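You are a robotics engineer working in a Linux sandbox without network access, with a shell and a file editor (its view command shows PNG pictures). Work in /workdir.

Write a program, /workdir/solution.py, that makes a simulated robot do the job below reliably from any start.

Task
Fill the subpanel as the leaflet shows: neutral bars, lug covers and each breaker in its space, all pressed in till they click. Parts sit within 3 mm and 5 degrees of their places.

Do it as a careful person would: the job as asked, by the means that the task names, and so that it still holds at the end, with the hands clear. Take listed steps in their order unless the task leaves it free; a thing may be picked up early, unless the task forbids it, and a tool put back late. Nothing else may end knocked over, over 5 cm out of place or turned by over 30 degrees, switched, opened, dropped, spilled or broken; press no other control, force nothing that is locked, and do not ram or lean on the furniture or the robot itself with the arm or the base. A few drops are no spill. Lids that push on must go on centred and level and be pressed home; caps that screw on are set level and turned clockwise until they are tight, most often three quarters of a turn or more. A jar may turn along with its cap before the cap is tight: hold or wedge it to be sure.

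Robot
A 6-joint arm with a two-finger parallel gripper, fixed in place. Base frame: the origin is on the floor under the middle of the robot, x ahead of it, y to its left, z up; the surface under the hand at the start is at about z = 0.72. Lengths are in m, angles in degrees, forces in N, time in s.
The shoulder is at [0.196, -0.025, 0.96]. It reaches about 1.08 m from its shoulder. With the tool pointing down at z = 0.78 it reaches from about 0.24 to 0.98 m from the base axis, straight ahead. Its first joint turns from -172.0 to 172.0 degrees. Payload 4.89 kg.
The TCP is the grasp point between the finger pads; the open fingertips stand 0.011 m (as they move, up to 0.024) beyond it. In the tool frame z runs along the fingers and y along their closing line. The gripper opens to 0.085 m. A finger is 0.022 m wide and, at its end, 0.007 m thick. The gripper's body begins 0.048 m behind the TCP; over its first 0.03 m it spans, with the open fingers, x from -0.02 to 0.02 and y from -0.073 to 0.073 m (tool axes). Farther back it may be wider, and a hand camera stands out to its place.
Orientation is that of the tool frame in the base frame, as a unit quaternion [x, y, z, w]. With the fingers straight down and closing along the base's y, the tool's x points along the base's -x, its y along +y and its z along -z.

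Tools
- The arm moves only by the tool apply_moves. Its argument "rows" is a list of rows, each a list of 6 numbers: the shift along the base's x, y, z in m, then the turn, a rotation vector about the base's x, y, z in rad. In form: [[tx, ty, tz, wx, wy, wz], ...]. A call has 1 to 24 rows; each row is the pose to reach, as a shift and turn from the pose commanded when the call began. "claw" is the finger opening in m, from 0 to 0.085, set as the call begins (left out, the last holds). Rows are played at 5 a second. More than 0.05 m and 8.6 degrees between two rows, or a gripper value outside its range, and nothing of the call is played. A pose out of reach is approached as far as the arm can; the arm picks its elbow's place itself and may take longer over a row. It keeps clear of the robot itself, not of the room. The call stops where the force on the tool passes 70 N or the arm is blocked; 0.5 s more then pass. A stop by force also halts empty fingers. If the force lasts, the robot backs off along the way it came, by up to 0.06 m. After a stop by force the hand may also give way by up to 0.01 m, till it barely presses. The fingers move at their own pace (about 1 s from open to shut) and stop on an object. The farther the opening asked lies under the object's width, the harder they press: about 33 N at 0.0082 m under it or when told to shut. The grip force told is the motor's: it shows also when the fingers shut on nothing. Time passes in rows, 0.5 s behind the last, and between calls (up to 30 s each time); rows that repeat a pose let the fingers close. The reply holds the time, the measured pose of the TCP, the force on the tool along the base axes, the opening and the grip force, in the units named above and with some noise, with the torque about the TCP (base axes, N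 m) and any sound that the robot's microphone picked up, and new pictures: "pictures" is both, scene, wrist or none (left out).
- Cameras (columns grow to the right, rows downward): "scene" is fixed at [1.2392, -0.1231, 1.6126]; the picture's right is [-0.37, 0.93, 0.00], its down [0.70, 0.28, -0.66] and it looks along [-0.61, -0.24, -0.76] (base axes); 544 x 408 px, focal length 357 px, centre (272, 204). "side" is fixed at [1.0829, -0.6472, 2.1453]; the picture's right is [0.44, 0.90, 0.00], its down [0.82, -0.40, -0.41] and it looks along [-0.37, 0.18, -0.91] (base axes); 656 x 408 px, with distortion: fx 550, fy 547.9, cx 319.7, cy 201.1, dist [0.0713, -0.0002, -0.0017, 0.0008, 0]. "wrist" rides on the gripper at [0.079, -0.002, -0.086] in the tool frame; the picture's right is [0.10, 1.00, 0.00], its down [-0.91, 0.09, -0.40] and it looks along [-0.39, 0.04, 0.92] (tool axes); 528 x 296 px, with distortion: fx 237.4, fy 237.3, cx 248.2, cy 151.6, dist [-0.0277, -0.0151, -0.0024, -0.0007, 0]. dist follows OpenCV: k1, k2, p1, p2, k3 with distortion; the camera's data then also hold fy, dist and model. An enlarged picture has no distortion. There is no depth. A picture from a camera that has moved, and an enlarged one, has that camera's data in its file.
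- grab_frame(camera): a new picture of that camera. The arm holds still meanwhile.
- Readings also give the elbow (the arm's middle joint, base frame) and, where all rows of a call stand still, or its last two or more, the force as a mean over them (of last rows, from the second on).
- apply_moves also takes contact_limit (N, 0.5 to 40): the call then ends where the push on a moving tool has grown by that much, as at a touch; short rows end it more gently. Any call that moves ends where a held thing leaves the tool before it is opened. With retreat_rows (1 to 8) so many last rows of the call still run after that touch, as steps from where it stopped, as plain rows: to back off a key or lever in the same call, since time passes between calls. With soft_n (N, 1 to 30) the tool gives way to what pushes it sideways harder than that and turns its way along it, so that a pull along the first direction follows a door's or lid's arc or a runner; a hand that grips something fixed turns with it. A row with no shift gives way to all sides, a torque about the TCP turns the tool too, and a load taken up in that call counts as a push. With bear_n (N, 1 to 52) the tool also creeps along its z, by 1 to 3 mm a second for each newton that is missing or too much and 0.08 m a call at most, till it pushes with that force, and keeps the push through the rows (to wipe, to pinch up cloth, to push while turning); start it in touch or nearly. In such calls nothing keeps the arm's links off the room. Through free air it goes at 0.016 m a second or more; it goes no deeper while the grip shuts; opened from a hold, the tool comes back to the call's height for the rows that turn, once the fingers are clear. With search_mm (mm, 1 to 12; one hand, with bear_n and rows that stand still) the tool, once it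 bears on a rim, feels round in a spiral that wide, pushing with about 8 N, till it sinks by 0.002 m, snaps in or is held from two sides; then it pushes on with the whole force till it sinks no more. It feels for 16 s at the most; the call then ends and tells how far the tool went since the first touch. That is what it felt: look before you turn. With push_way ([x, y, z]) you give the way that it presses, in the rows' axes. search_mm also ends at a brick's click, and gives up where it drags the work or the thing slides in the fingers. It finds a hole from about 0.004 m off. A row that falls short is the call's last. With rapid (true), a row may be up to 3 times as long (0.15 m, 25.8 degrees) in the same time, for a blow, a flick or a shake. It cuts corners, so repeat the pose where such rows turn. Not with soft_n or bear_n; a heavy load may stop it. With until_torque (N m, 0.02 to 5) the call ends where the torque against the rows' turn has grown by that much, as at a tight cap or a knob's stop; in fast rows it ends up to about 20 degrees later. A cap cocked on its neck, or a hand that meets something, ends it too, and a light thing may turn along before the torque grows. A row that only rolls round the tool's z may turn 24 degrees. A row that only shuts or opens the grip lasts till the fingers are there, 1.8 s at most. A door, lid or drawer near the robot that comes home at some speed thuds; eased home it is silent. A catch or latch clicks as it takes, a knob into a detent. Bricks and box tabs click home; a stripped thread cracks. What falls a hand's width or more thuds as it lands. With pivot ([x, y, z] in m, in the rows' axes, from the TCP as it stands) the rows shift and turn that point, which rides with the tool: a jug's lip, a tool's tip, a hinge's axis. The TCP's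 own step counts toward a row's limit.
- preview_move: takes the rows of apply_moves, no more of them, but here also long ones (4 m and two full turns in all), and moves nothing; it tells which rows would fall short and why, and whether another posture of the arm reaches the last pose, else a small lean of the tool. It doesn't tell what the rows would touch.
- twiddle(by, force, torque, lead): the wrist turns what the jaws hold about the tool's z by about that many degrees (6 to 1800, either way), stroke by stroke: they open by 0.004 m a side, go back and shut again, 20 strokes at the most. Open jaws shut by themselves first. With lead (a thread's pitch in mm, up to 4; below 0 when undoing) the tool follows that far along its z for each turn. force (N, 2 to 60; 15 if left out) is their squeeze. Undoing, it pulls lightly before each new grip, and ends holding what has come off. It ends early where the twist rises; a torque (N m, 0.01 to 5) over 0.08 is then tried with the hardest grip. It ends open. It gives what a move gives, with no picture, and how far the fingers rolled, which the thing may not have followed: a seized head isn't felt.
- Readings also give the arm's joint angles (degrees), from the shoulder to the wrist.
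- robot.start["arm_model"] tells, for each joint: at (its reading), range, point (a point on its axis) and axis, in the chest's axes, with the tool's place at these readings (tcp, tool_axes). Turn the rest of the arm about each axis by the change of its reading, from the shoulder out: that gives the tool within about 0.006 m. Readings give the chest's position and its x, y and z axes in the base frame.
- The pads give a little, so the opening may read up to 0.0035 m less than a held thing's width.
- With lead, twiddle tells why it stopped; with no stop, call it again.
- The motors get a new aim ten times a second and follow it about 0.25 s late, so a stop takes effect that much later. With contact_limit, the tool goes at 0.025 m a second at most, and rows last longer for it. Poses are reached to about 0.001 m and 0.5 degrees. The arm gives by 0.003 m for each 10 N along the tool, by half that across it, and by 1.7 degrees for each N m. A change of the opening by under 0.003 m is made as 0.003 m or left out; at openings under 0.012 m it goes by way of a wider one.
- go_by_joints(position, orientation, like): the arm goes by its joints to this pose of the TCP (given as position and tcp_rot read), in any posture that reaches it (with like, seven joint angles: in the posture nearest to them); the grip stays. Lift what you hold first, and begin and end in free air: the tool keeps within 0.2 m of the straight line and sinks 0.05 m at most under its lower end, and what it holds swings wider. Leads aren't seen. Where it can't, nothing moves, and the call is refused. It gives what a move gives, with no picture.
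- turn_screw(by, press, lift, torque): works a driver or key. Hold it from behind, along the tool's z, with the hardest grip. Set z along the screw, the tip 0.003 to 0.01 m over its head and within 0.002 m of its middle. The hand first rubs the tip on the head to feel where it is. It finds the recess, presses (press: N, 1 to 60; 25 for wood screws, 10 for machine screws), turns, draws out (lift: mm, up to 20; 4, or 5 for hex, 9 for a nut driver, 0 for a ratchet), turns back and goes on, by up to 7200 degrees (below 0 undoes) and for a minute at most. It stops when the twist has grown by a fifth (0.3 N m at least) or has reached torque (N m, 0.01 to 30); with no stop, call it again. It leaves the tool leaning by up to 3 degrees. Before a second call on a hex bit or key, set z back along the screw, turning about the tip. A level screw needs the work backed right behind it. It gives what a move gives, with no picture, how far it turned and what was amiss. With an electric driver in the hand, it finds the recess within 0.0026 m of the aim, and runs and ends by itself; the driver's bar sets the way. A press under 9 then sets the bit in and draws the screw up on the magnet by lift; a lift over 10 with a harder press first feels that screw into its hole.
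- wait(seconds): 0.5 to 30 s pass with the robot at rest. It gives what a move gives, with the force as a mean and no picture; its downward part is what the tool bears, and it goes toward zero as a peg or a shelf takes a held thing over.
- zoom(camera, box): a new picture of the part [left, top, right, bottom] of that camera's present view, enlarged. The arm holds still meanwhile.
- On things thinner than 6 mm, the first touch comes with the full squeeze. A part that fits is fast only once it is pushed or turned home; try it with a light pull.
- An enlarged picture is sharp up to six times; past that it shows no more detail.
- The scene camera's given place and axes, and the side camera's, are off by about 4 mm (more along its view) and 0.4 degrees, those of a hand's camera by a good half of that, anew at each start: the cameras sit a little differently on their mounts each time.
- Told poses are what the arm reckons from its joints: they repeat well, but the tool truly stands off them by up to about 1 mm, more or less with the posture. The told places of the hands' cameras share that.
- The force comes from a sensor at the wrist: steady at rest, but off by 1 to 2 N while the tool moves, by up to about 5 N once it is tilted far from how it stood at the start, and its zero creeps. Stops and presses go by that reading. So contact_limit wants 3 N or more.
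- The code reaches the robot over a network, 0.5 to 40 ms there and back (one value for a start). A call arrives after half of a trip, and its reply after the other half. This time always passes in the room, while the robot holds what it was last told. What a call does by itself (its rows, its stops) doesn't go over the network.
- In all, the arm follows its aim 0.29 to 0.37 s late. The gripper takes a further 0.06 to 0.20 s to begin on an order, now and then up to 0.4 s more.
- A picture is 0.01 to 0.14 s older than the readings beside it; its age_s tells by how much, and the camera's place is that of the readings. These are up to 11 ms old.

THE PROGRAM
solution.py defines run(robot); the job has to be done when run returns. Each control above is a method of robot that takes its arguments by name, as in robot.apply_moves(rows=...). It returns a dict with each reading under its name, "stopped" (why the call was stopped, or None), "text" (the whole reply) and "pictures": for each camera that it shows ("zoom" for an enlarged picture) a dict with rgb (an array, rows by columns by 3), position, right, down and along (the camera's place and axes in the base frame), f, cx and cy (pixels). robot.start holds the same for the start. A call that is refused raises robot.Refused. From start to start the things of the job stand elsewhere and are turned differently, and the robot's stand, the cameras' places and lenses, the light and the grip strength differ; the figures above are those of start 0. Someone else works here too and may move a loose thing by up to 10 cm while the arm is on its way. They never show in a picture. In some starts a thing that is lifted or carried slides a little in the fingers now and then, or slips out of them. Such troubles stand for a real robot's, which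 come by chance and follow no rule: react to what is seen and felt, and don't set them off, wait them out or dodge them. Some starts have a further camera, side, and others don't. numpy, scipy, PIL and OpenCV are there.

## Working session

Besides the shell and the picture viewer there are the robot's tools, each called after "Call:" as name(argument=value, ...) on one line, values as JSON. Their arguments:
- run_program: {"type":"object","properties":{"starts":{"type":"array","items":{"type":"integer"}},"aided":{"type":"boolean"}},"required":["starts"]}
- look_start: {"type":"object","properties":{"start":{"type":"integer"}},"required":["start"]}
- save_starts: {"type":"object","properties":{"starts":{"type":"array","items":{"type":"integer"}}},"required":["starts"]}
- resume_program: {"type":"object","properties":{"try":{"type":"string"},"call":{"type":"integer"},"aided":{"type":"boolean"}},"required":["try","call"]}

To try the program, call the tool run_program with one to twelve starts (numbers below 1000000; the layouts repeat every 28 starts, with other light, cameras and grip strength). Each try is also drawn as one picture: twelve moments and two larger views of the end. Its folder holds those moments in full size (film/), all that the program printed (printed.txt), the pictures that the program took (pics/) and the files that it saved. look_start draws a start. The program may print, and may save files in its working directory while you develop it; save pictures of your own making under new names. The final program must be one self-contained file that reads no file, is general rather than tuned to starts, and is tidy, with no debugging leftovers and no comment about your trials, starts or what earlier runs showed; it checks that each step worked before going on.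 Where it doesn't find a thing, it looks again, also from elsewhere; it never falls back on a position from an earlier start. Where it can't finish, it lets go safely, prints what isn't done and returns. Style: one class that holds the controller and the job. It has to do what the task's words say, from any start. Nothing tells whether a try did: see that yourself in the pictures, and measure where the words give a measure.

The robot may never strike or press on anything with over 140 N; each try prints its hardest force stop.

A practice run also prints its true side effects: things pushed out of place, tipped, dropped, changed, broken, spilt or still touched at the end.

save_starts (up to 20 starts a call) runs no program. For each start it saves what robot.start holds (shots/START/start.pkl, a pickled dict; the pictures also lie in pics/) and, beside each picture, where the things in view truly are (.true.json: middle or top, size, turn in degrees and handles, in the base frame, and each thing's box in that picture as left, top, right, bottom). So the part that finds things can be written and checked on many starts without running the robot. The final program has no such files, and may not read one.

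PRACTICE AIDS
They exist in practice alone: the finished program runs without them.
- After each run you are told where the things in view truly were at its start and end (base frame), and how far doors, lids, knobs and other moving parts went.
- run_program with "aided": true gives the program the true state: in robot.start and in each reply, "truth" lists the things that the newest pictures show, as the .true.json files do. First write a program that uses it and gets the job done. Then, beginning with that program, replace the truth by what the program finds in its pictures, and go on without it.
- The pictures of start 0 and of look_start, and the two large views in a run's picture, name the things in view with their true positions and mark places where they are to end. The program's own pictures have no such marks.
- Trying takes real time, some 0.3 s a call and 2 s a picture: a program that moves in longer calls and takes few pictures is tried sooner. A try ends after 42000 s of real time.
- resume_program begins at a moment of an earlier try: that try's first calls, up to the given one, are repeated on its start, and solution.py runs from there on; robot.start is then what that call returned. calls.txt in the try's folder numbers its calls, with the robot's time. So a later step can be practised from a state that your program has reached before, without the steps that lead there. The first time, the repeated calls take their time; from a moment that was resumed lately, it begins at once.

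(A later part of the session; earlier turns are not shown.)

View /tmp/ends_0.png

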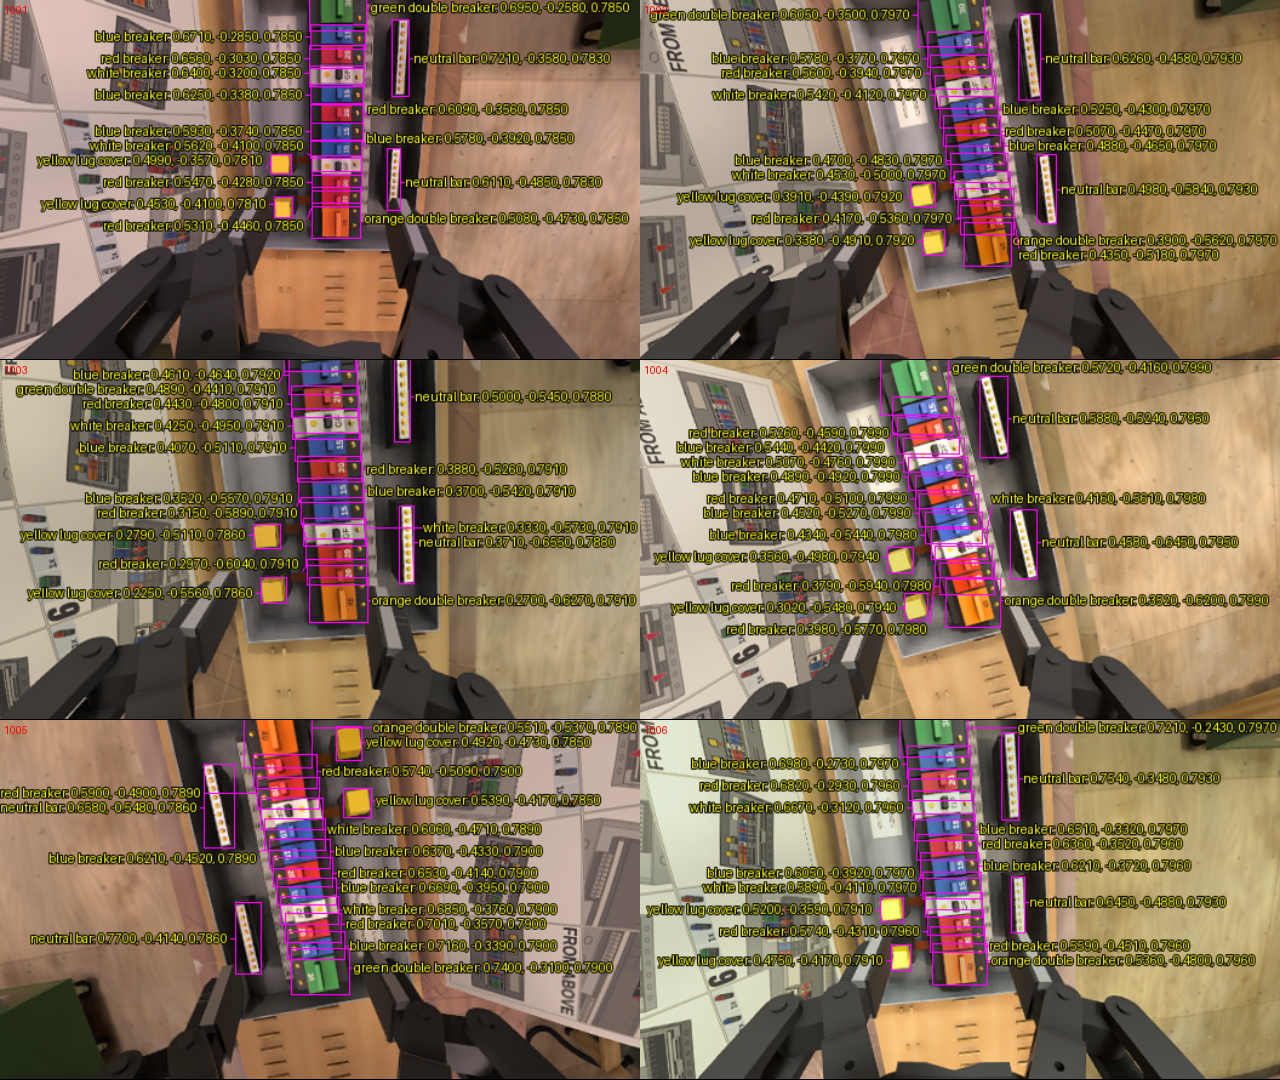

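View /tmp/ends_1.png

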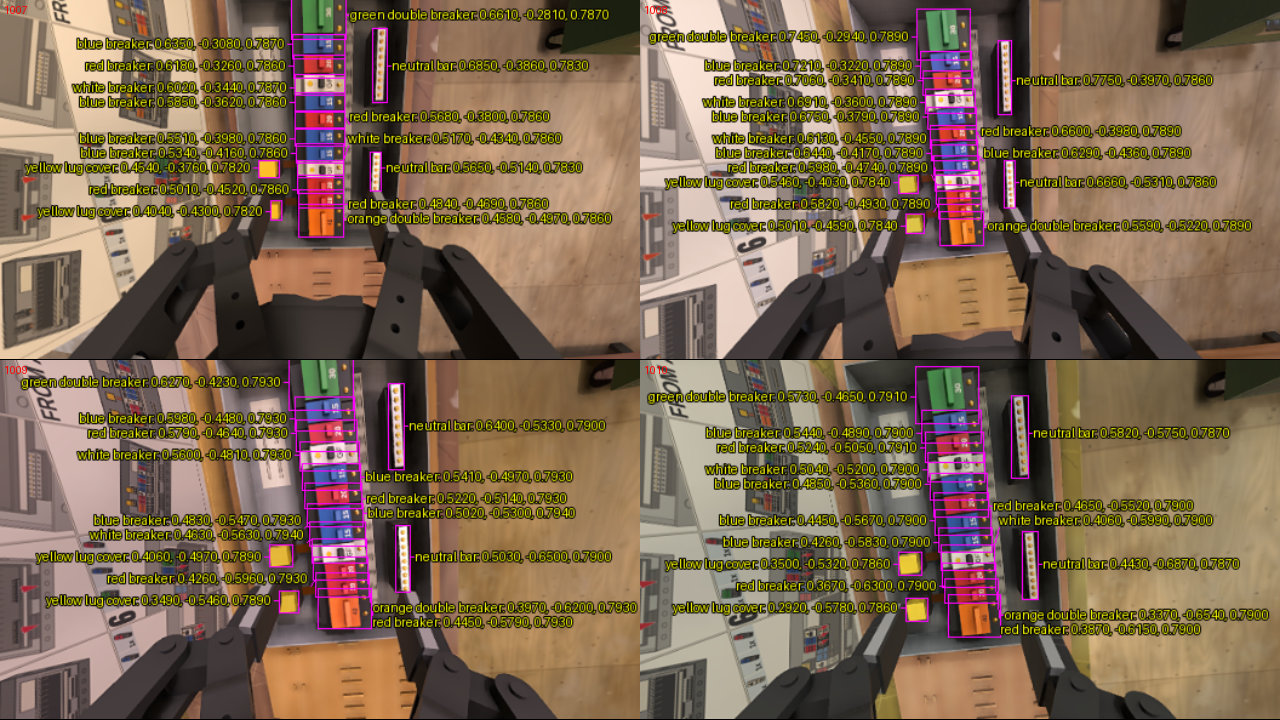

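Call:
run_program(starts=[1011,1012,1013,1014,1015,1016,1017,1018,1019,1020], aided=false)

```text
start 1011: the program ran to its end; ended at 1020 s after 610 calls; force stops 1, the hardest at 70 N; side effects: none; picture: runs/027_start1011/film.png
truly, at the start (base frame, m): neutral bar middle [0.275, -0.542, 0.735], turned -30.0 degrees; neutral bar middle [0.635, -0.058, 0.732], turned 140.0 degrees; yellow lug cover middle [0.37, -0.774, 0.738], turned -136.0 degrees; yellow lug cover middle [0.733, -0.013, 0.738], turned -57.0 degrees; orange double breaker middle [0.38, -0.588, 0.76], turned -130.0 degrees; red breaker middle [0.479, -0.611, 0.76], turned 46.0 degrees; red breaker middle [0.334, -0.642, 0.76], turned -130.0 degrees; white breaker middle [0.854, -0.194, 0.76], turned 50.0 degrees; blue breaker middle [0.435, -0.694, 0.76], turned -130.0 degrees; blue breaker middle [0.229, -0.677, 0.739], turned -123.0 degrees; red breaker middle [0.892, -0.149, 0.76], turned 50.0 degrees; blue breaker middle [0.397, -0.74, 0.76], turned -130.0 degrees; white breaker middle [0.816, -0.24, 0.76], turned -130.0 degrees; red breaker middle [0.74, 0.087, 0.732], turned 50.0 degrees; blue breaker middle [0.785, -0.104, 0.76], turned 48.0 degrees; green double breaker middle [0.739, -0.159, 0.76], turned -130.0 degrees
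truly, at the end (base frame, m): neutral bar middle [0.572, -0.5, 0.779], turned -130.0 degrees; neutral bar middle [0.687, -0.364, 0.779], turned 50.0 degrees; yellow lug cover middle [0.404, -0.424, 0.778], turned 140.0 degrees; yellow lug cover middle [0.452, -0.367, 0.778], turned -40.0 degrees; orange double breaker middle [0.463, -0.489, 0.782], turned 50.0 degrees; red breaker middle [0.487, -0.46, 0.782], turned 50.0 degrees; red breaker middle [0.503, -0.441, 0.782], turned 49.0 degrees; white breaker middle [0.6, -0.326, 0.782], turned 50.0 degrees; blue breaker middle [0.536, -0.402, 0.782], turned 50.0 degrees; blue breaker middle [0.632, -0.287, 0.782], turned 50.0 degrees; red breaker middle [0.568, -0.364, 0.782], turned 50.0 degrees; blue breaker middle [0.584, -0.345, 0.782], turned 50.0 degrees; white breaker middle [0.519, -0.422, 0.782], turned 50.0 degrees; red breaker middle [0.617, -0.306, 0.782], turned 50.0 degrees; blue breaker middle [0.552, -0.383, 0.782], turned 50.0 degrees; green double breaker middle [0.656, -0.258, 0.782], turned 50.0 degrees

start 1012: the program ran to its end; ended at 1155 s after 672 calls; force stops 0; side effects: none; picture: runs/027_start1012/film.png
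truly, at the start (base frame, m): neutral bar middle [0.309, -0.478, 0.737], turned 125.0 degrees; neutral bar middle [0.687, -0.025, 0.74], turned -167.0 degrees; yellow lug cover middle [0.197, -0.567, 0.742], turned -11.0 degrees; yellow lug cover middle [0.591, 0.006, 0.73], turned -130.0 degrees; orange double breaker middle [0.408, -0.536, 0.764], turned -129.0 degrees; red breaker middle [0.327, -0.637, 0.764], turned 51.0 degrees; red breaker middle [0.271, -0.578, 0.743], turned 178.0 degrees; white breaker middle [0.416, -0.739, 0.743], turned -129.0 degrees; blue breaker middle [0.464, -0.641, 0.764], turned -129.0 degrees; blue breaker middle [0.501, -0.595, 0.764], turned 51.0 degrees; red breaker middle [0.798, -0.051, 0.764], turned -129.0 degrees; blue breaker middle [0.799, -0.165, 0.764], turned 133.0 degrees; white breaker middle [0.835, -0.006, 0.764], turned -129.0 degrees; red breaker middle [0.904, -0.093, 0.764], turned -129.0 degrees; blue breaker middle [0.868, -0.139, 0.764], turned -129.0 degrees; green double breaker middle [0.715, -0.078, 0.756], turned -39.0 degrees
truly, at the end (base frame, m): neutral bar middle [0.596, -0.446, 0.783], turned 51.0 degrees; neutral bar middle [0.706, -0.309, 0.783], turned -129.0 degrees; yellow lug cover middle [0.429, -0.374, 0.781], turned -39.0 degrees; yellow lug cover middle [0.475, -0.317, 0.781], turned -128.0 degrees; orange double breaker middle [0.488, -0.437, 0.786], turned 51.0 degrees; red breaker middle [0.511, -0.408, 0.786], turned 51.0 degrees; red breaker middle [0.635, -0.254, 0.787], turned 51.0 degrees; white breaker middle [0.62, -0.273, 0.786], turned 51.0 degrees; blue breaker middle [0.651, -0.234, 0.787], turned 51.0 degrees; blue breaker middle [0.558, -0.35, 0.786], turned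 51.0 degrees; red breaker middle [0.527, -0.389, 0.787], turned 51.0 degrees; blue breaker middle [0.573, -0.331, 0.787], turned 51.0 degrees; white breaker middle [0.542, -0.37, 0.787], turned 51.0 degrees; red breaker middle [0.589, -0.311, 0.786], turned 52.0 degrees; blue breaker middle [0.605, -0.292, 0.787], turned 51.0 degrees; green double breaker middle [0.674, -0.205, 0.786], turned 51.0 degrees

start 1013: the program ran to its end; ended at 3815 s after 2318 calls; force stops 0; side effects: sp breaker4 on the floor; picture: runs/027_start1013/film.png
truly, at the start (base frame, m): neutral bar middle [0.239, -0.563, 0.743], turned 112.0 degrees; neutral bar middle [0.62, -0.137, 0.746], turned -11.0 degrees; yellow lug cover middle [0.201, -0.645, 0.749], turned 10.0 degrees; yellow lug cover middle [0.702, 0.007, 0.741], turned 98.0 degrees; orange double breaker middle [0.681, -0.208, 0.77], turned -131.0 degrees; red breaker middle [0.414, -0.673, 0.77], turned -131.0 degrees; red breaker middle [0.243, -0.707, 0.77], turned 49.0 degrees; white breaker middle [0.346, -0.83, 0.75], turned -108.0 degrees; blue breaker middle [0.376, -0.716, 0.77], turned -131.0 degrees; blue breaker middle [0.726, -0.157, 0.77], turned -131.0 degrees; red breaker middle [0.79, -0.245, 0.77], turned -131.0 degrees; blue breaker middle [0.752, -0.288, 0.77], turned -131.0 degrees; white breaker middle [0.603, -0.021, 0.745], turned 139.0 degrees; red breaker middle [0.763, -0.114, 0.77], turned 50.0 degrees; blue breaker middle [0.281, -0.664, 0.77], turned 49.0 degrees; green double breaker middle [0.326, -0.612, 0.77], turned -131.0 degrees
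truly, at the end (base frame, m): neutral bar middle [0.625, -0.404, 0.788], turned 49.0 degrees; neutral bar middle [0.512, -0.532, 0.788], turned -131.0 degrees; yellow lug cover middle [0.353, -0.455, 0.787], turned 48.0 degrees; yellow lug cover middle [0.4, -0.402, 0.787], turned 48.0 degrees; orange double breaker middle [0.408, -0.519, 0.791], turned 49.0 degrees; red breaker middle [0.432, -0.492, 0.792], turned 49.0 degrees; red breaker middle [0.447, -0.474, 0.791], turned 49.0 degrees; white breaker middle [1.286, -1.419, 0.015], turned 38.0 degrees; blue breaker middle [0.479, -0.438, 0.792], turned 49.0 degrees; blue breaker middle [0.527, -0.383, 0.791], turned 49.0 degrees; red breaker middle [0.511, -0.401, 0.791], turned 49.0 degrees; blue breaker middle [0.495, -0.419, 0.791], turned 49.0 degrees; white breaker middle [0.463, -0.456, 0.792], turned 48.0 degrees; red breaker middle [0.559, -0.347, 0.792], turned 49.0 degrees; blue breaker middle [0.575, -0.329, 0.792], turned 49.0 degrees; green double breaker middle [0.599, -0.301, 0.792], turned 49.0 degrees
Not done: part 13 of the leaflet (white) is not pressed into its place

start 1014: the program ran to its end; ended at 1194 s after 674 calls; force stops 0; side effects: none; picture: runs/027_start1014/film.png
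truly, at the start (base frame, m): neutral bar middle [0.227, -0.663, 0.744], turned 6.0 degrees; neutral bar middle [0.656, -0.208, 0.744], turned -5.0 degrees; yellow lug cover middle [0.157, -0.723, 0.746], turned 69.0 degrees; yellow lug cover middle [0.591, -0.191, 0.746], turned -41.0 degrees; orange double breaker middle [0.712, -0.302, 0.769], turned 47.0 degrees; red breaker middle [0.422, -0.778, 0.769], turned -133.0 degrees; red breaker middle [0.76, -0.25, 0.769], turned -133.0 degrees; white breaker middle [0.28, -0.905, 0.743], turned -133.0 degrees; blue breaker middle [0.284, -0.764, 0.769], turned 47.0 degrees; blue breaker middle [0.184, -0.792, 0.747], turned -153.0 degrees; red breaker middle [0.824, -0.343, 0.769], turned -133.0 degrees; blue breaker middle [0.784, -0.387, 0.769], turned -133.0 degrees; white breaker middle [0.865, -0.3, 0.769], turned -133.0 degrees; red breaker middle [0.702, -0.108, 0.747], turned 170.0 degrees; blue breaker middle [0.382, -0.821, 0.769], turned 47.0 degrees; green double breaker middle [0.332, -0.712, 0.769], turned 47.0 degrees
truly, at the end (base frame, m): neutral bar middle [0.529, -0.634, 0.787], turned 47.0 degrees; neutral bar middle [0.649, -0.504, 0.787], turned -133.0 degrees; yellow lug cover middle [0.364, -0.55, 0.786], turned 137.0 degrees; yellow lug cover middle [0.415, -0.496, 0.786], turned -43.0 degrees; orange double breaker middle [0.42, -0.618, 0.791], turned 47.0 degrees; red breaker middle [0.445, -0.591, 0.791], turned 47.0 degrees; red breaker middle [0.531, -0.498, 0.79], turned 47.0 degrees; white breaker middle [0.565, -0.462, 0.791], turned 47.0 degrees; blue breaker middle [0.497, -0.535, 0.79], turned 47.0 degrees; blue breaker middle [0.599, -0.425, 0.791], turned 47.0 degrees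; red breaker middle [0.463, -0.572, 0.79], turned 47.0 degrees; blue breaker middle [0.514, -0.517, 0.791], turned 48.0 degrees; white breaker middle [0.48, -0.553, 0.79], turned 47.0 degrees; red breaker middle [0.582, -0.443, 0.79], turned 47.0 degrees; blue breaker middle [0.548, -0.48, 0.791], turned 47.0 degrees; green double breaker middle [0.624, -0.397, 0.791], turned 48.0 degrees

start 1015: the program ran to its end; ended at 1254 s after 721 calls; force stops 0; side effects: none; picture: runs/027_start1015/film.png
truly, at the start (base frame, m): neutral bar middle [0.231, -0.562, 0.731], turned -69.0 degrees; neutral bar middle [0.671, 0.002, 0.731], turned -137.0 degrees; yellow lug cover middle [0.242, -0.636, 0.736], turned 170.0 degrees; yellow lug cover middle [0.689, 0.082, 0.724], turned -142.0 degrees; orange double breaker middle [0.726, -0.153, 0.758], turned 50.0 degrees; red breaker middle [0.465, -0.627, 0.758], turned -130.0 degrees; red breaker middle [0.875, -0.144, 0.758], turned -130.0 degrees; white breaker middle [0.771, -0.1, 0.758], turned 50.0 degrees; blue breaker middle [0.428, -0.671, 0.758], turned -130.0 degrees; blue breaker middle [0.286, -0.728, 0.731], turned -130.0 degrees; red breaker middle [0.8, -0.232, 0.758], turned -130.0 degrees; blue breaker middle [0.837, -0.188, 0.758], turned -130.0 degrees; white breaker middle [0.33, -0.62, 0.758], turned -130.0 degrees; red breaker middle [0.745, 0.025, 0.737], turned 32.0 degrees; blue breaker middle [0.39, -0.715, 0.758], turned 50.0 degrees; green double breaker middle [0.375, -0.567, 0.758], turned 50.0 degrees
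truly, at the end (base frame, m): neutral bar middle [0.562, -0.484, 0.776], turned -130.0 degrees; neutral bar middle [0.674, -0.352, 0.776], turned 50.0 degrees; yellow lug cover middle [0.399, -0.409, 0.775], turned -131.0 degrees; yellow lug cover middle [0.446, -0.354, 0.775], turned -131.0 degrees; orange double breaker middle [0.456, -0.473, 0.779], turned 50.0 degrees; red breaker middle [0.48, -0.445, 0.779], turned 50.0 degrees; red breaker middle [0.558, -0.352, 0.779], turned 50.0 degrees; white breaker middle [0.59, -0.314, 0.779], turned 49.0 degrees; blue breaker middle [0.527, -0.389, 0.779], turned 49.0 degrees; blue breaker middle [0.622, -0.277, 0.779], turned 50.0 degrees; red breaker middle [0.496, -0.426, 0.779], turned 50.0 degrees; blue breaker middle [0.543, -0.371, 0.779], turned 50.0 degrees; white breaker middle [0.511, -0.408, 0.779], turned 50.0 degrees; red breaker middle [0.606, -0.296, 0.779], turned 50.0 degrees; blue breaker middle [0.574, -0.333, 0.779], turned 50.0 degrees; green double breaker middle [0.645, -0.249, 0.78], turned 50.0 degrees

start 1016: the program ran to its end; ended at 31331 s after 17285 calls; force stops 3, the hardest at 77 N; side effects: sp breaker2 on the floor; picture: runs/027_start1016/film.png
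truly, at the start (base frame, m): neutral bar middle [0.286, -0.642, 0.743], turned 51.0 degrees; neutral bar middle [0.671, -0.055, 0.748], turned -40.0 degrees; yellow lug cover middle [0.251, -0.621, 0.737], turned 157.0 degrees; yellow lug cover middle [0.729, 0.081, 0.751], turned -174.0 degrees; orange double breaker middle [0.414, -0.532, 0.772], turned -128.0 degrees; red breaker middle [0.502, -0.589, 0.772], turned -130.0 degrees; red breaker middle [0.466, -0.632, 0.772], turned 50.0 degrees; white breaker middle [0.413, -0.767, 0.745], turned -130.0 degrees; blue breaker middle [0.371, -0.583, 0.772], turned 50.0 degrees; blue breaker middle [0.331, -0.702, 0.745], turned -130.0 degrees; red breaker middle [0.86, -0.158, 0.772], turned -130.0 degrees; blue breaker middle [0.824, -0.201, 0.772], turned -130.0 degrees; white breaker middle [0.76, -0.361, 0.751], turned -44.0 degrees; red breaker middle [0.83, -0.03, 0.772], turned -130.0 degrees; blue breaker middle [0.794, -0.073, 0.772], turned -130.0 degrees; green double breaker middle [0.752, -0.125, 0.772], turned -130.0 degrees
truly, at the end (base frame, m): neutral bar middle [0.702, -0.321, 0.789], turned 50.0 degrees; neutral bar middle [0.595, -0.45, 0.789], turned -130.0 degrees; yellow lug cover middle [0.436, -0.379, 0.788], turned -130.0 degrees; yellow lug cover middle [0.48, -0.325, 0.788], turned 141.0 degrees; orange double breaker middle [0.695, 0.179, 0.758], turned -45.0 degrees; red breaker middle [-0.127, -0.786, 0.038], turned 143.0 degrees; red breaker middle [0.484, -0.449, 0.792], turned 50.0 degrees; white breaker middle [0.62, -0.285, 0.792], turned 50.0 degrees; blue breaker middle [0.605, -0.303, 0.792], turned 50.0 degrees; blue breaker middle [0.651, -0.248, 0.792], turned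 51.0 degrees; red breaker middle [0.514, -0.414, 0.794], turned 51.0 degrees; blue breaker middle [0.575, -0.34, 0.792], turned 50.0 degrees; white breaker middle [0.545, -0.376, 0.792], turned 51.0 degrees; red breaker middle [0.529, -0.394, 0.792], turned 51.0 degrees; blue breaker middle [0.56, -0.358, 0.793], turned 50.0 degrees; green double breaker middle [0.673, -0.221, 0.792], turned 50.0 degrees
 to be set down
Trying again: something lies where the part was to be set down
Trying again: the fingers met something on their way to the part
Trying again: something lies where the part was to be set down
Trying again: there is no place to look from
Trying again: the fingers met something on their way to the part
Trying again: stopped in row 9: the held thing left the tool; the commanded pose is now the measured one
Trying again: something lies where the part was to be set down
Trying again: the fingers did not close on the part
Trying again: the fingers did not close on the part
Trying again: stopped in row 9: the held thing left the tool; the commanded pose is now the measured one
Trying again: the fingers did not close on the part
Trying again: something lies where the part was to be set down
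Trying again: something lies where the part was to be set down
Trying again: stopped in row 22: the held thing left the tool; the commanded pose is now the measured one
Trying again: the fingers met something on their way to the part
Trying again: something lies where the part was to be set down
Trying again: there is no place to look from
Trying again: there is no place to look from
Trying again: there is no place to look from
Trying again: something lies where the part was to be set down
Trying again: something lies where the part was to be set down
Trying again: the fingers met something on their way to the part
Trying again: something lies where the part was to be set down
Trying again: there is no place to look from
Trying again: the fingers met something on their way to the part
Trying again: the fingers met something on their way to the part
Trying again: something lies where the part was to be set down
Trying again: something lies where the part was to be set down
Trying again: stopped in row 17: the held thing left the tool; the commanded pose is now the measured one
Trying again: something lies where the part was to be set down
Trying again: something lies where the part was to be set down
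Trying again: something lies where the part was to be set down
Trying again: there is no place to look from
Trying again: there is no place to look from
Trying again: there is no place to look from
Not done: part 6 of the leaflet (red) is not pressed into its place
Not done: part 7 of the leaflet (red) is not pressed into its place
Not done: part 12 of the leaflet (red) is not pressed into its place
Not done: part 15 of the leaflet (red) is not pressed into its place

start 1017: the program ran to its end; ended at 1468 s after 806 calls; force stops 0; side effects: none; picture: runs/027_start1017/film.png
truly, at the start (base frame, m): neutral bar middle [0.227, -0.573, 0.743], turned 85.0 degrees; neutral bar middle [0.621, -0.077, 0.74], turned -11.0 degrees; yellow lug cover middle [0.206, -0.66, 0.745], turned -62.0 degrees; yellow lug cover middle [0.5, -0.086, 0.733], turned 61.0 degrees; orange double breaker middle [0.317, -0.62, 0.767], turned -129.0 degrees; red breaker middle [0.274, -0.672, 0.767], turned 51.0 degrees; red breaker middle [0.698, -0.156, 0.767], turned -129.0 degrees; white breaker middle [0.31, -0.835, 0.743], turned -129.0 degrees; blue breaker middle [0.801, -0.197, 0.767], turned -129.0 degrees; blue breaker middle [0.145, -0.686, 0.746], turned -146.0 degrees; red breaker middle [0.37, -0.721, 0.767], turned 52.0 degrees; blue breaker middle [0.679, -0.25, 0.747], turned -34.0 degrees; white breaker middle [0.765, -0.241, 0.767], turned 51.0 degrees; red breaker middle [0.681, 0.015, 0.739], turned 51.0 degrees; blue breaker middle [0.406, -0.678, 0.767], turned 51.0 degrees; green double breaker middle [0.632, -0.176, 0.758], turned 53.0 degrees
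truly, at the end (base frame, m): neutral bar middle [0.499, -0.535, 0.785], turned 51.0 degrees; neutral bar middle [0.607, -0.404, 0.785], turned -129.0 degrees; yellow lug cover middle [0.338, -0.464, 0.783], turned 51.0 degrees; yellow lug cover middle [0.383, -0.409, 0.783], turned -39.0 degrees; orange double breaker middle [0.395, -0.525, 0.787], turned 51.0 degrees; red breaker middle [0.418, -0.498, 0.788], turned 51.0 degrees; red breaker middle [0.493, -0.405, 0.788], turned 51.0 degrees; white breaker middle [0.524, -0.368, 0.788], turned 51.0 degrees; blue breaker middle [0.478, -0.424, 0.788], turned 51.0 degrees; blue breaker middle [0.509, -0.387, 0.788], turned 51.0 degrees; red breaker middle [0.433, -0.479, 0.788], turned 51.0 degrees; blue breaker middle [0.554, -0.331, 0.788], turned 50.0 degrees; white breaker middle [0.448, -0.461, 0.788], turned 51.0 degrees; red breaker middle [0.539, -0.35, 0.788], turned 51.0 degrees; blue breaker middle [0.463, -0.442, 0.788], turned 51.0 degrees; green double breaker middle [0.577, -0.304, 0.788], turned 51.0 degrees
Trying again: stopped in row 7: the held thing left the tool; the commanded pose is now the measured one
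Trying again: stopped in row 8: the held thing left the tool; the commanded pose is now the measured one

start 1018: the program ran to its end; ended at 1282 s after 747 calls; force stops 0; side effects: none; picture: runs/027_start1018/film.png
truly, at the start (base frame, m): neutral bar middle [0.345, -0.598, 0.751], turned 87.0 degrees; neutral bar middle [0.733, -0.135, 0.751], turned 176.0 degrees; yellow lug cover middle [0.286, -0.625, 0.753], turned -110.0 degrees; yellow lug cover middle [0.768, -0.019, 0.753], turned -125.0 degrees; orange double breaker middle [0.798, -0.218, 0.776], turned -130.0 degrees; red breaker middle [0.871, -0.387, 0.776], turned -55.0 degrees; red breaker middle [0.494, -0.755, 0.776], turned 50.0 degrees; white breaker middle [0.456, -0.801, 0.776], turned -130.0 degrees; blue breaker middle [0.393, -0.703, 0.776], turned 50.0 degrees; blue breaker middle [0.255, -0.696, 0.754], turned 180.0 degrees; red breaker middle [0.532, -0.71, 0.776], turned -130.0 degrees; blue breaker middle [0.875, -0.299, 0.776], turned -130.0 degrees; white breaker middle [0.913, -0.254, 0.776], turned 49.0 degrees; red breaker middle [0.844, -0.164, 0.776], turned -130.0 degrees; blue breaker middle [0.882, -0.118, 0.776], turned -130.0 degrees; green double breaker middle [0.439, -0.648, 0.776], turned -130.0 degrees
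truly, at the end (base frame, m): neutral bar middle [0.631, -0.56, 0.794], turned 50.0 degrees; neutral bar middle [0.746, -0.423, 0.794], turned 50.0 degrees; yellow lug cover middle [0.463, -0.484, 0.793], turned -40.0 degrees; yellow lug cover middle [0.511, -0.427, 0.793], turned -130.0 degrees; orange double breaker middle [0.522, -0.549, 0.797], turned 50.0 degrees; red breaker middle [0.627, -0.424, 0.798], turned 50.0 degrees; red breaker middle [0.675, -0.366, 0.798], turned 50.0 degrees; white breaker middle [0.578, -0.482, 0.797], turned 50.0 degrees; blue breaker middle [0.595, -0.463, 0.798], turned 50.0 degrees; blue breaker middle [0.691, -0.347, 0.798], turned 50.0 degrees; red breaker middle [0.562, -0.501, 0.798], turned 50.0 degrees; blue breaker middle [0.611, -0.443, 0.798], turned 50.0 degrees; white breaker middle [0.659, -0.386, 0.798], turned 50.0 degrees; red breaker middle [0.546, -0.52, 0.798], turned 50.0 degrees; blue breaker middle [0.643, -0.404, 0.798], turned 50.0 degrees; green double breaker middle [0.715, -0.318, 0.798], turned 50.0 degrees
Trying again: stopped in row 17: the held thing left the tool; the commanded pose is now the measured one
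Trying again: stopped in row 6: the held thing left the tool; the commanded pose is now the measured one
Trying again: stopped in row 8: the held thing left the tool; the commanded pose is now the measured one

start 1019: the program ran to its end; ended at 1041 s after 650 calls; force stops 0; side effects: none; picture: runs/027_start1019/film.png
truly, at the start (base frame, m): neutral bar middle [0.133, -0.604, 0.735], turned -82.0 degrees; neutral bar middle [0.524, -0.212, 0.732], turned -161.0 degrees; yellow lug cover middle [0.072, -0.673, 0.737], turned 118.0 degrees; yellow lug cover middle [0.574, -0.162, 0.737], turned -22.0 degrees; orange double breaker middle [0.23, -0.666, 0.759], turned -137.0 degrees; red breaker middle [0.229, -0.814, 0.759], turned 43.0 degrees; red breaker middle [0.73, -0.342, 0.759], turned -137.0 degrees; white breaker middle [0.312, -0.735, 0.759], turned 43.0 degrees; blue breaker middle [0.18, -0.713, 0.759], turned 43.0 degrees; blue breaker middle [0.138, -0.752, 0.759], turned -137.0 degrees; red breaker middle [0.271, -0.774, 0.759], turned 43.0 degrees; blue breaker middle [0.716, -0.208, 0.759], turned 42.0 degrees; white breaker middle [0.772, -0.303, 0.759], turned -137.0 degrees; red breaker middle [0.688, -0.381, 0.759], turned 43.0 degrees; blue breaker middle [0.674, -0.248, 0.759], turned -137.0 degrees; green double breaker middle [0.624, -0.295, 0.759], turned -137.0 degrees
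truly, at the end (base frame, m): neutral bar middle [0.425, -0.604, 0.777], turned -137.0 degrees; neutral bar middle [0.55, -0.486, 0.777], turned 43.0 degrees; yellow lug cover middle [0.272, -0.511, 0.776], turned 133.0 degrees; yellow lug cover middle [0.324, -0.462, 0.776], turned -47.0 degrees; orange double breaker middle [0.321, -0.581, 0.78], turned 43.0 degrees; red breaker middle [0.489, -0.423, 0.78], turned 43.0 degrees; red breaker middle [0.436, -0.472, 0.78], turned 43.0 degrees; white breaker middle [0.383, -0.523, 0.78], turned 43.0 degrees; blue breaker middle [0.401, -0.506, 0.78], turned 43.0 degrees; blue breaker middle [0.507, -0.406, 0.78], turned 43.0 degrees; red breaker middle [0.348, -0.556, 0.78], turned 43.0 degrees; blue breaker middle [0.454, -0.456, 0.78], turned 43.0 degrees; white breaker middle [0.471, -0.439, 0.78], turned 43.0 degrees; red breaker middle [0.366, -0.539, 0.78], turned 43.0 degrees; blue breaker middle [0.419, -0.489, 0.78], turned 43.0 degrees; green double breaker middle [0.533, -0.381, 0.78], turned 43.0 degrees

start 1020: the program ran to its end; ended at 1192 s after 681 calls; force stops 0; side effects: none; picture: runs/027_start1020/film.png
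truly, at the start (base frame, m): neutral bar middle [0.212, -0.665, 0.752], turned -176.0 degrees; neutral bar middle [0.645, -0.269, 0.752], turned 118.0 degrees; yellow lug cover middle [0.142, -0.725, 0.755], turned -142.0 degrees; yellow lug cover middle [0.572, -0.217, 0.742], turned 73.0 degrees; orange double breaker middle [0.283, -0.731, 0.777], turned -139.0 degrees; red breaker middle [0.856, -0.38, 0.777], turned -139.0 degrees; red breaker middle [0.767, -0.457, 0.777], turned -139.0 degrees; white breaker middle [0.228, -0.918, 0.756], turned -134.0 degrees; blue breaker middle [0.32, -0.845, 0.777], turned -139.0 degrees; blue breaker middle [0.185, -0.817, 0.777], turned -139.0 degrees; red breaker middle [0.812, -0.419, 0.777], turned -139.0 degrees; blue breaker middle [0.229, -0.778, 0.777], turned -139.0 degrees; white breaker middle [0.365, -0.806, 0.777], turned -139.0 degrees; red breaker middle [0.755, -0.155, 0.753], turned 41.0 degrees; blue breaker middle [0.758, -0.319, 0.777], turned -139.0 degrees; green double breaker middle [0.704, -0.366, 0.777], turned -139.0 degrees
truly, at the end (base frame, m): neutral bar middle [0.486, -0.675, 0.796], turned -139.0 degrees; neutral bar middle [0.62, -0.559, 0.796], turned 41.0 degrees; yellow lug cover middle [0.333, -0.574, 0.794], turned -49.0 degrees; yellow lug cover middle [0.389, -0.525, 0.794], turned -49.0 degrees; orange double breaker middle [0.381, -0.647, 0.799], turned 41.0 degrees; red breaker middle [0.56, -0.491, 0.799], turned 41.0 degrees; red breaker middle [0.409, -0.622, 0.8], turned 41.0 degrees; white breaker middle [0.541, -0.508, 0.799], turned 41.0 degrees; blue breaker middle [0.579, -0.475, 0.799], turned 41.0 degrees; blue breaker middle [0.522, -0.524, 0.799], turned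 41.0 degrees; red breaker middle [0.428, -0.606, 0.799], turned 41.0 degrees; blue breaker middle [0.465, -0.573, 0.799], turned 41.0 degrees; white breaker middle [0.447, -0.59, 0.799], turned 41.0 degrees; red breaker middle [0.503, -0.541, 0.799], turned 41.0 degrees; blue breaker middle [0.484, -0.557, 0.799], turned 41.0 degrees; green double breaker middle [0.607, -0.45, 0.799], turned 41.0 degrees
```

View /workdir/runs/027_start1013/film.png

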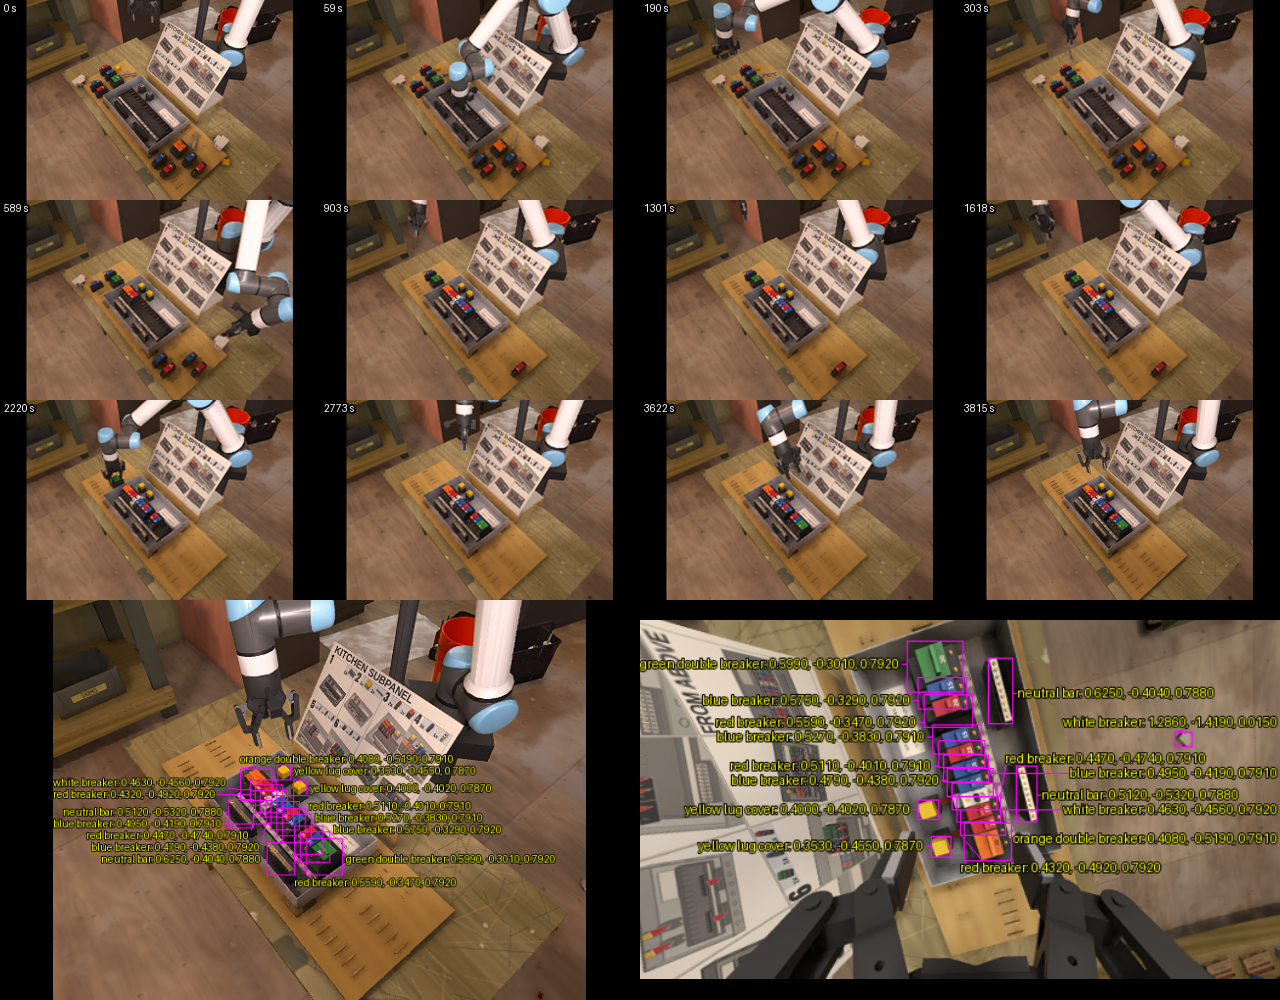

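View /workdir/runs/027_start1016/film.png

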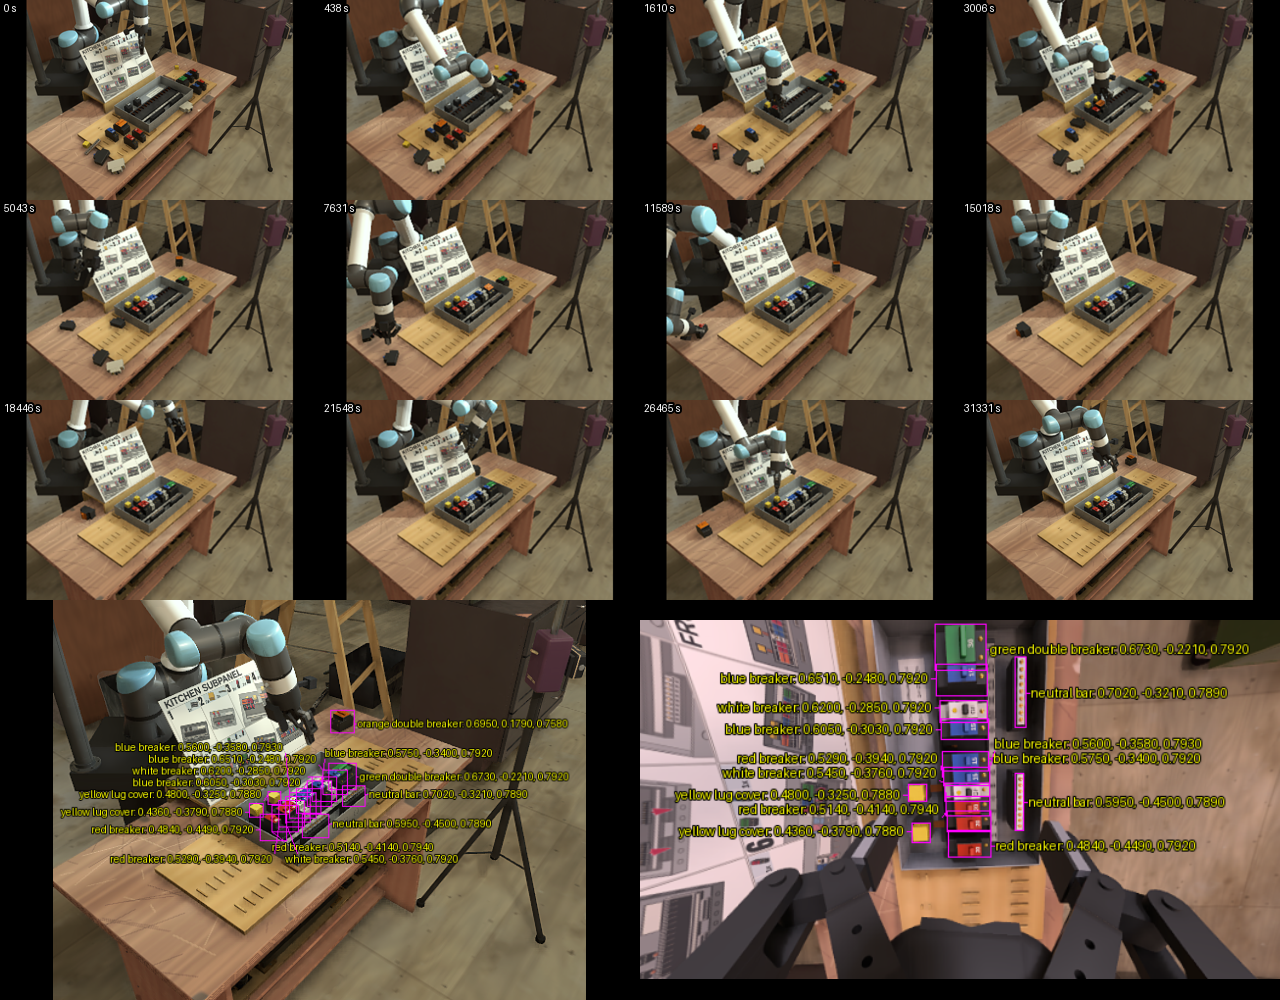

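```bash
cd /workdir && wc -l dev/*.py && cat runs/027_start1013/printed.txt && head -30 runs/027_start1016/printed.txt && wc -l runs/027_start1016/printed.txt && cat dev/build.py dev/x_full.py tools/lg.py tools/ed.py; df -h . | tail -1
```

```text
   117 dev/1_geom.py
   144 dev/2_shapes.py
   286 dev/3_vision.py
   371 dev/4_parts.py
   155 dev/5_arm.py
   108 dev/6_grips.py
   310 dev/7_job.py
   341 dev/8_job.py
   326 dev/9_job.py
    50 dev/base0.py
     7 dev/build.py
  2158 dev/lib.py
    30 dev/rec.py
    24 dev/x_bars.py
    12 dev/x_chaos.py
    30 dev/x_drag.py
    64 dev/x_full.py
    31 dev/x_leaf.py
    18 dev/x_probe.py
     9 dev/x_state.py
    25 dev/x_survey.py
  4616 total
Not done: part 13 of the leaflet (white) is not pressed into its place
Trying again: the part does not go into its seat
Trying again: the part does not go into its seat
Trying again: stopped in row 4: the held thing left the tool; the commanded pose is now the measured one
Trying again: stopped in row 3: the force on the tool passed its limit at 70 N (the readings are from after the stop); the commanded pose is now the measured one
Trying again: the part does not go into its seat
Trying again: the part does not go into its seat
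Trying again: the part does not go into its seat
Trying again: the part does not go into its seat
Trying again: the part does not go into its seat
Trying again: stopped in row 6: the held thing left the tool; the commanded pose is now the measured one
Trying again: the part does not go into its seat
Trying again: the part does not go into its seat
Trying again: the part does not go into its seat
Trying again: the part does not go into its seat
Trying again: the part does not go into its seat
Trying again: stopped in row 3: the force on the tool passed its limit at 70 N (the readings are from after the stop); the commanded pose is now the measured one
Trying again: the part does not go into its seat
Trying again: stopped in row 9: the held thing left the tool; the commanded pose is now the measured one
Trying again: something lies over the seat
Trying again: something lies over the seat
Trying again: something lies over the seat
Trying again: something lies over the seat
Trying again: something lies over the seat
Trying again: stopped in row 5: the held thing left the tool; the commanded pose is now the measured one
Trying again: the part does not go into its seat
Trying again: the part does not go into its seat
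Trying again: the part does not go into its seat
Trying again: the part does not go into its seat
Trying again: the part does not go into its seat
Trying again: the part does not go into its seat
139 runs/027_start1016/printed.txt
"""build.py [dev|final|lib] [extra files]"""
import sys,glob
mode=sys.argv[1]
src=''.join(open(f).read() for f in sorted(glob.glob('/workdir/dev/[1-9]*_*.py')))
open('/workdir/dev/lib.py','w').write(src)
if mode=='dev': src+='\n\n'+open('/workdir/dev/rec.py').read()+''.join('\n'+open(f).read() for f in sys.argv[2:])
if mode!='lib': open('/workdir/solution.py','w').write(src)
def _six(T): return '(%s|%s)'%(' '.join('%.1f'%v for v in T[:3,3]*1000),' '.join('%.1f'%v for v in np.degrees(spin_of(T[:3,:3]))))
def _lean(T): return np.degrees(np.arccos(np.clip(-T[2,2],-1,1)))
def _wrap(name,before=None,after=None):
    f=getattr(Job,name)
    def g(self,*a,**k):
        old=getattr(self,'tag',''); self.tag=name
        try:
            b=before(self,*a,**k) if before else None
            r=f(self,*a,**k)
            if after: after(self,b,r,*a,**k)
            return r
        except RuntimeError as e:
            if name in('advance','measure_panel','measure_leaflet','read_leaflet','survey','check_seats'): note('ERR',str(e)[:90],[fr.name for fr in _tb.extract_tb(e.__traceback__) if fr.name not in('g','advance','follow','command')],(apply(inverse(self.panel),self.tool[:3,3])*1000).round())
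            raise
        finally: self.tag=old
    setattr(Job,name,g)
_LAST={}; _FITS=open('fits.pkl','wb')
_refit=refit
def refit(shape,pose,views,palette,others,freedom):
    r=_refit(shape,pose,views,palette,others,freedom); _LAST['r']=r; _LAST['p']=pose
    _pk.dump(dict(kind=shape.kind,pose=pose,views=[v.index for v in views],others=others,freedom=freedom,found=r.pose,support=r.support),_FITS); _FITS.flush()
    c=shift(shape.centre); note('    fit',_J[0].tag,shape.kind,'sup %.2f p%.2f n%d'%(r.support,r.paint,r.count),_six(inverse(pose@c)@r.pose@c),'w%.1f'%(_J[0].reading['width']*1000),_true(shape,r.pose))
    return r
def _true(shape,pose):
    T=_J[0].robot.truth
    if not T: return ''
    T=T['things'] if isinstance(T,dict) else T
    d=[(np.array(t['centre'])-apply(pose,shape.centre))@pose[:3,:3]*1000 for t in T if 'centre' in t]
    return 'true '+str(min(d,key=length).round(1)) if d else ''
def _parts(j,*a,**k): note(j.tag,len(j.parts),'parts of',sum(not s.filled for s in j.seats),' '.join('%s^%d@%d,%d'%(p.shape.kind[:2],way_up(p.pose),*(j.place_of(p)[:2]*100)) for p in j.parts if p.pose[2,2]<.99)); _snap(j)
def _snap(j,*a):
    _pk.dump(dict(call=_N[0],view=_N[1],parts=[(p.shape.kind,p.pose) for p in j.parts],seats=[(s.filled,s.clicked) for s in j.seats],held=j.held and (j.held.shape.kind,j.held.grip,j.held.width),reading={k:v for k,v in j.reading.items() if k!='pictures'},astray=j.astray),_SN); _SN.flush()
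_SN=open('snaps.pkl','wb')
for _n in('measure_panel','measure_leaflet','measure_grip','approach','check_seats'): _wrap(_n)
_wrap('read_leaflet',None,lambda j,*a:(note('scale %.3f'%j.scale,''.join(s.shape.kind[0] for s in j.seats)),dump_state(j)))
_wrap('survey',None,lambda j,*a:(_parts(j),dump_state(j)))
for _n in('search','inspect'): _wrap(_n,_snap,_parts)
_wrap('advance',_snap)
_wrap('pick',lambda j,m:note('PICK',m.part.shape.kind,'up',way_up(m.part.pose),(j.place_of(m.part)*1000).round(),'lean %.0f w%.0f+%.0f gap %.0f'%(_lean(m.part.pose@m.hold),m.width*1000,(m.opening-m.width)*1000,_gap(j,m.part.pose@m.hold))))
def _gap(j,T): return min(30,1000*j.arm_room(T[None],make_solids(j.bodies()))[0,1]+4)
_wrap('set_down',lambda j,g:note('DOWN up',way_up(g),(apply(inverse(j.panel),g[:3,3])*1000).round(),'lean %.0f gap %.0f'%(_lean(j.holding_at(g)),_gap(j,j.holding_at(g)))))
_wrap('drag',lambda j,p,t,o,w:note('DRAG',p.shape.kind[:2]+'%d'%(o*1000),(j.place_of(p)*1000).round(),'by',(w@j.panel[:3,:2]*1000).round(),'off%.0f'%(1000*length((apply(t,[0,o/2,.01])-apply(p.pose,p.shape.centre))[:2])),'lean %.0f gap %.0f'%(_lean(t),_gap(j,t))))
_wrap('sight_seat',None,lambda j,b,r,g:note('    seat',_six(inverse(g)@r)))
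_wrap('put_away',lambda j,*a:note('PUT AWAY'))
_wrap('press_home',lambda j,s:note('PRESS HOME',s.shape.kind),lambda j,b,r,s:note('   ->',s.filled,s.clicked))
def _ins(j,g,s): j.goal=g; note('SEAT lean %.0f gap %.0f'%(_lean(j.holding_at(g)),_gap(j,j.holding_at(g))))
def _ins2(j,b,r,g,s): j.goal=None; note('   -> clicked',s.clicked)
_wrap('insert',_ins,_ins2)
_cmd=Job.command
def _c(j,rows,**k):
    r=_cmd(j,rows,**k)
    if getattr(j,'tag','')=='insert' and j.held:
        P=inverse(j.goal)@j.tool@j.held.grip
        if P[2,3]<.025 and length(P[:2,3])<.01: note('      at',_six(P),'F',(j.force@j.goal[:3,:3]).round(),'T' if r else '','snap'*j.caught)
    if getattr(j,'tag','')=='press_home': note('      at',(apply(inverse(j.panel),j.tool[:3,3])*1000).round(1),'F',j.force.round(),'T' if r else '','snap'*j.caught)
    return r
Job.command=_c
_J=[None]
def print(*a): pass
def run(robot):
    j=_J[0]=Job(Rec(robot))
    try: note('LEFT',j.work())
    except Exception: note(_tb.format_exc()); _print('crashed')
    note('END',j.robot.spent,'t',j.reading['t']); _print(sum(s.clicked for s in j.seats),'clicked')
"""lg.py run.. : unusual events;  lg.py run c0 c1 : all lines of these calls"""
import sys,re
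def short(l):
    l=re.sub(r'^\[\d+s c(\d+) v(\d+)\]',r'\1/\2',l.strip()); l=re.sub(r'np.int64|array|[\'"]|,(?= )|\.(?=[ \]])','',l); l=re.sub(r'\[ +','[',re.sub(' +',' ',l))
    l=l.replace('stopped in row','row').replace('; the commanded pose is now the measured one','').replace(' _c]',']').replace('the force on the tool passed its limit at','FORCE').replace('out of reach approached as far as the arm can:','REACH').replace('the held thing left the tool','SLIP')
    return re.sub(r'\(the readings are from af[^\[\]]*','',l)[:150]
def brief(l):
    l=short(l).split(' ',1)[1]
    l=re.sub(r' \[(\S+) (\S+) \S+\]',lambda m:'@%d,%d'%(float(m[1])/10,float(m[2])/10),l)
    l=re.sub(r'PICK (\w\w)\w*',r'\1',l); l=re.sub(r' lean [012]\b| gap (30|2\d)|\+20','',l)
    return l.replace(' up ','^').replace(' lean ','L').replace(' gap ','g').replace(' w','w').replace('DOWN','>').replace('SEAT','>S')
def quiet(s): return re.sub(r'(^| )\w\w\^2@-?\d+,-?\d+w\d+(\+12)?>S(?= |$)','.',s.replace(' >','>'))
if __name__=='__main__':
  if len(sys.argv)>2 and sys.argv[2].isdigit():
    for l in open(f'/workdir/runs/{sys.argv[1]}/log.txt'):
        m=re.match(r'\[\d+s c(\d+)',l)
        if m and int(sys.argv[2])<=int(m[1])<=int(sys.argv[3]): print(short(l))
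  else:
    for run in sys.argv[1:]:
        seen={}; out=[]; run=run.rstrip('/').split('/')[-1]
        for l in open(f'/workdir/runs/{run}/log.txt'):
            if not l.strip() or re.search(r'  at |  fit |  seat |clicked True|\] inspect|! \[.(stopped|heard: thud.,)|\^\^|~~|LEFT \[\]|bbccorrwbbrbwrbg|ERR chaos',l): continue
            if re.search('PICK|DOWN|SEAT|DRAG',l): out.append(brief(l)); continue
            k=re.sub(r'[-\d.\s]','',l)[:45]; seen[k]=seen.get(k,0)+1
            if seen[k]<=3: out.append('{%s}'%re.sub(r'(parts of \d+).*',r'\1',short(l)).replace(' parts of ','/'))
        print(run,quiet(' '.join(out))[:2200],{k[3:25]:n for k,n in seen.items() if n>3} or '')
def edit(p,*pairs):
    """edit('7_job.py',old,new,...); old may be (start,end) = from start up to (not including) end"""
    s=open('/workdir/dev/'+p).read()
    for a,b in zip(pairs[::2],pairs[1::2]):
        if isinstance(a,tuple):
            assert s.count(a[0])==1,(s.count(a[0]),a[0]); i=s.index(a[0]); a=s[i:s.index(a[1],i+1) if a[1] else None]
        assert s.count(a)==1,(s.count(a),a)
        s=s.replace(a,b)
    open('/workdir/dev/'+p,'w').write(s)
/dev/vda        252G   14G   68G  18% /
```

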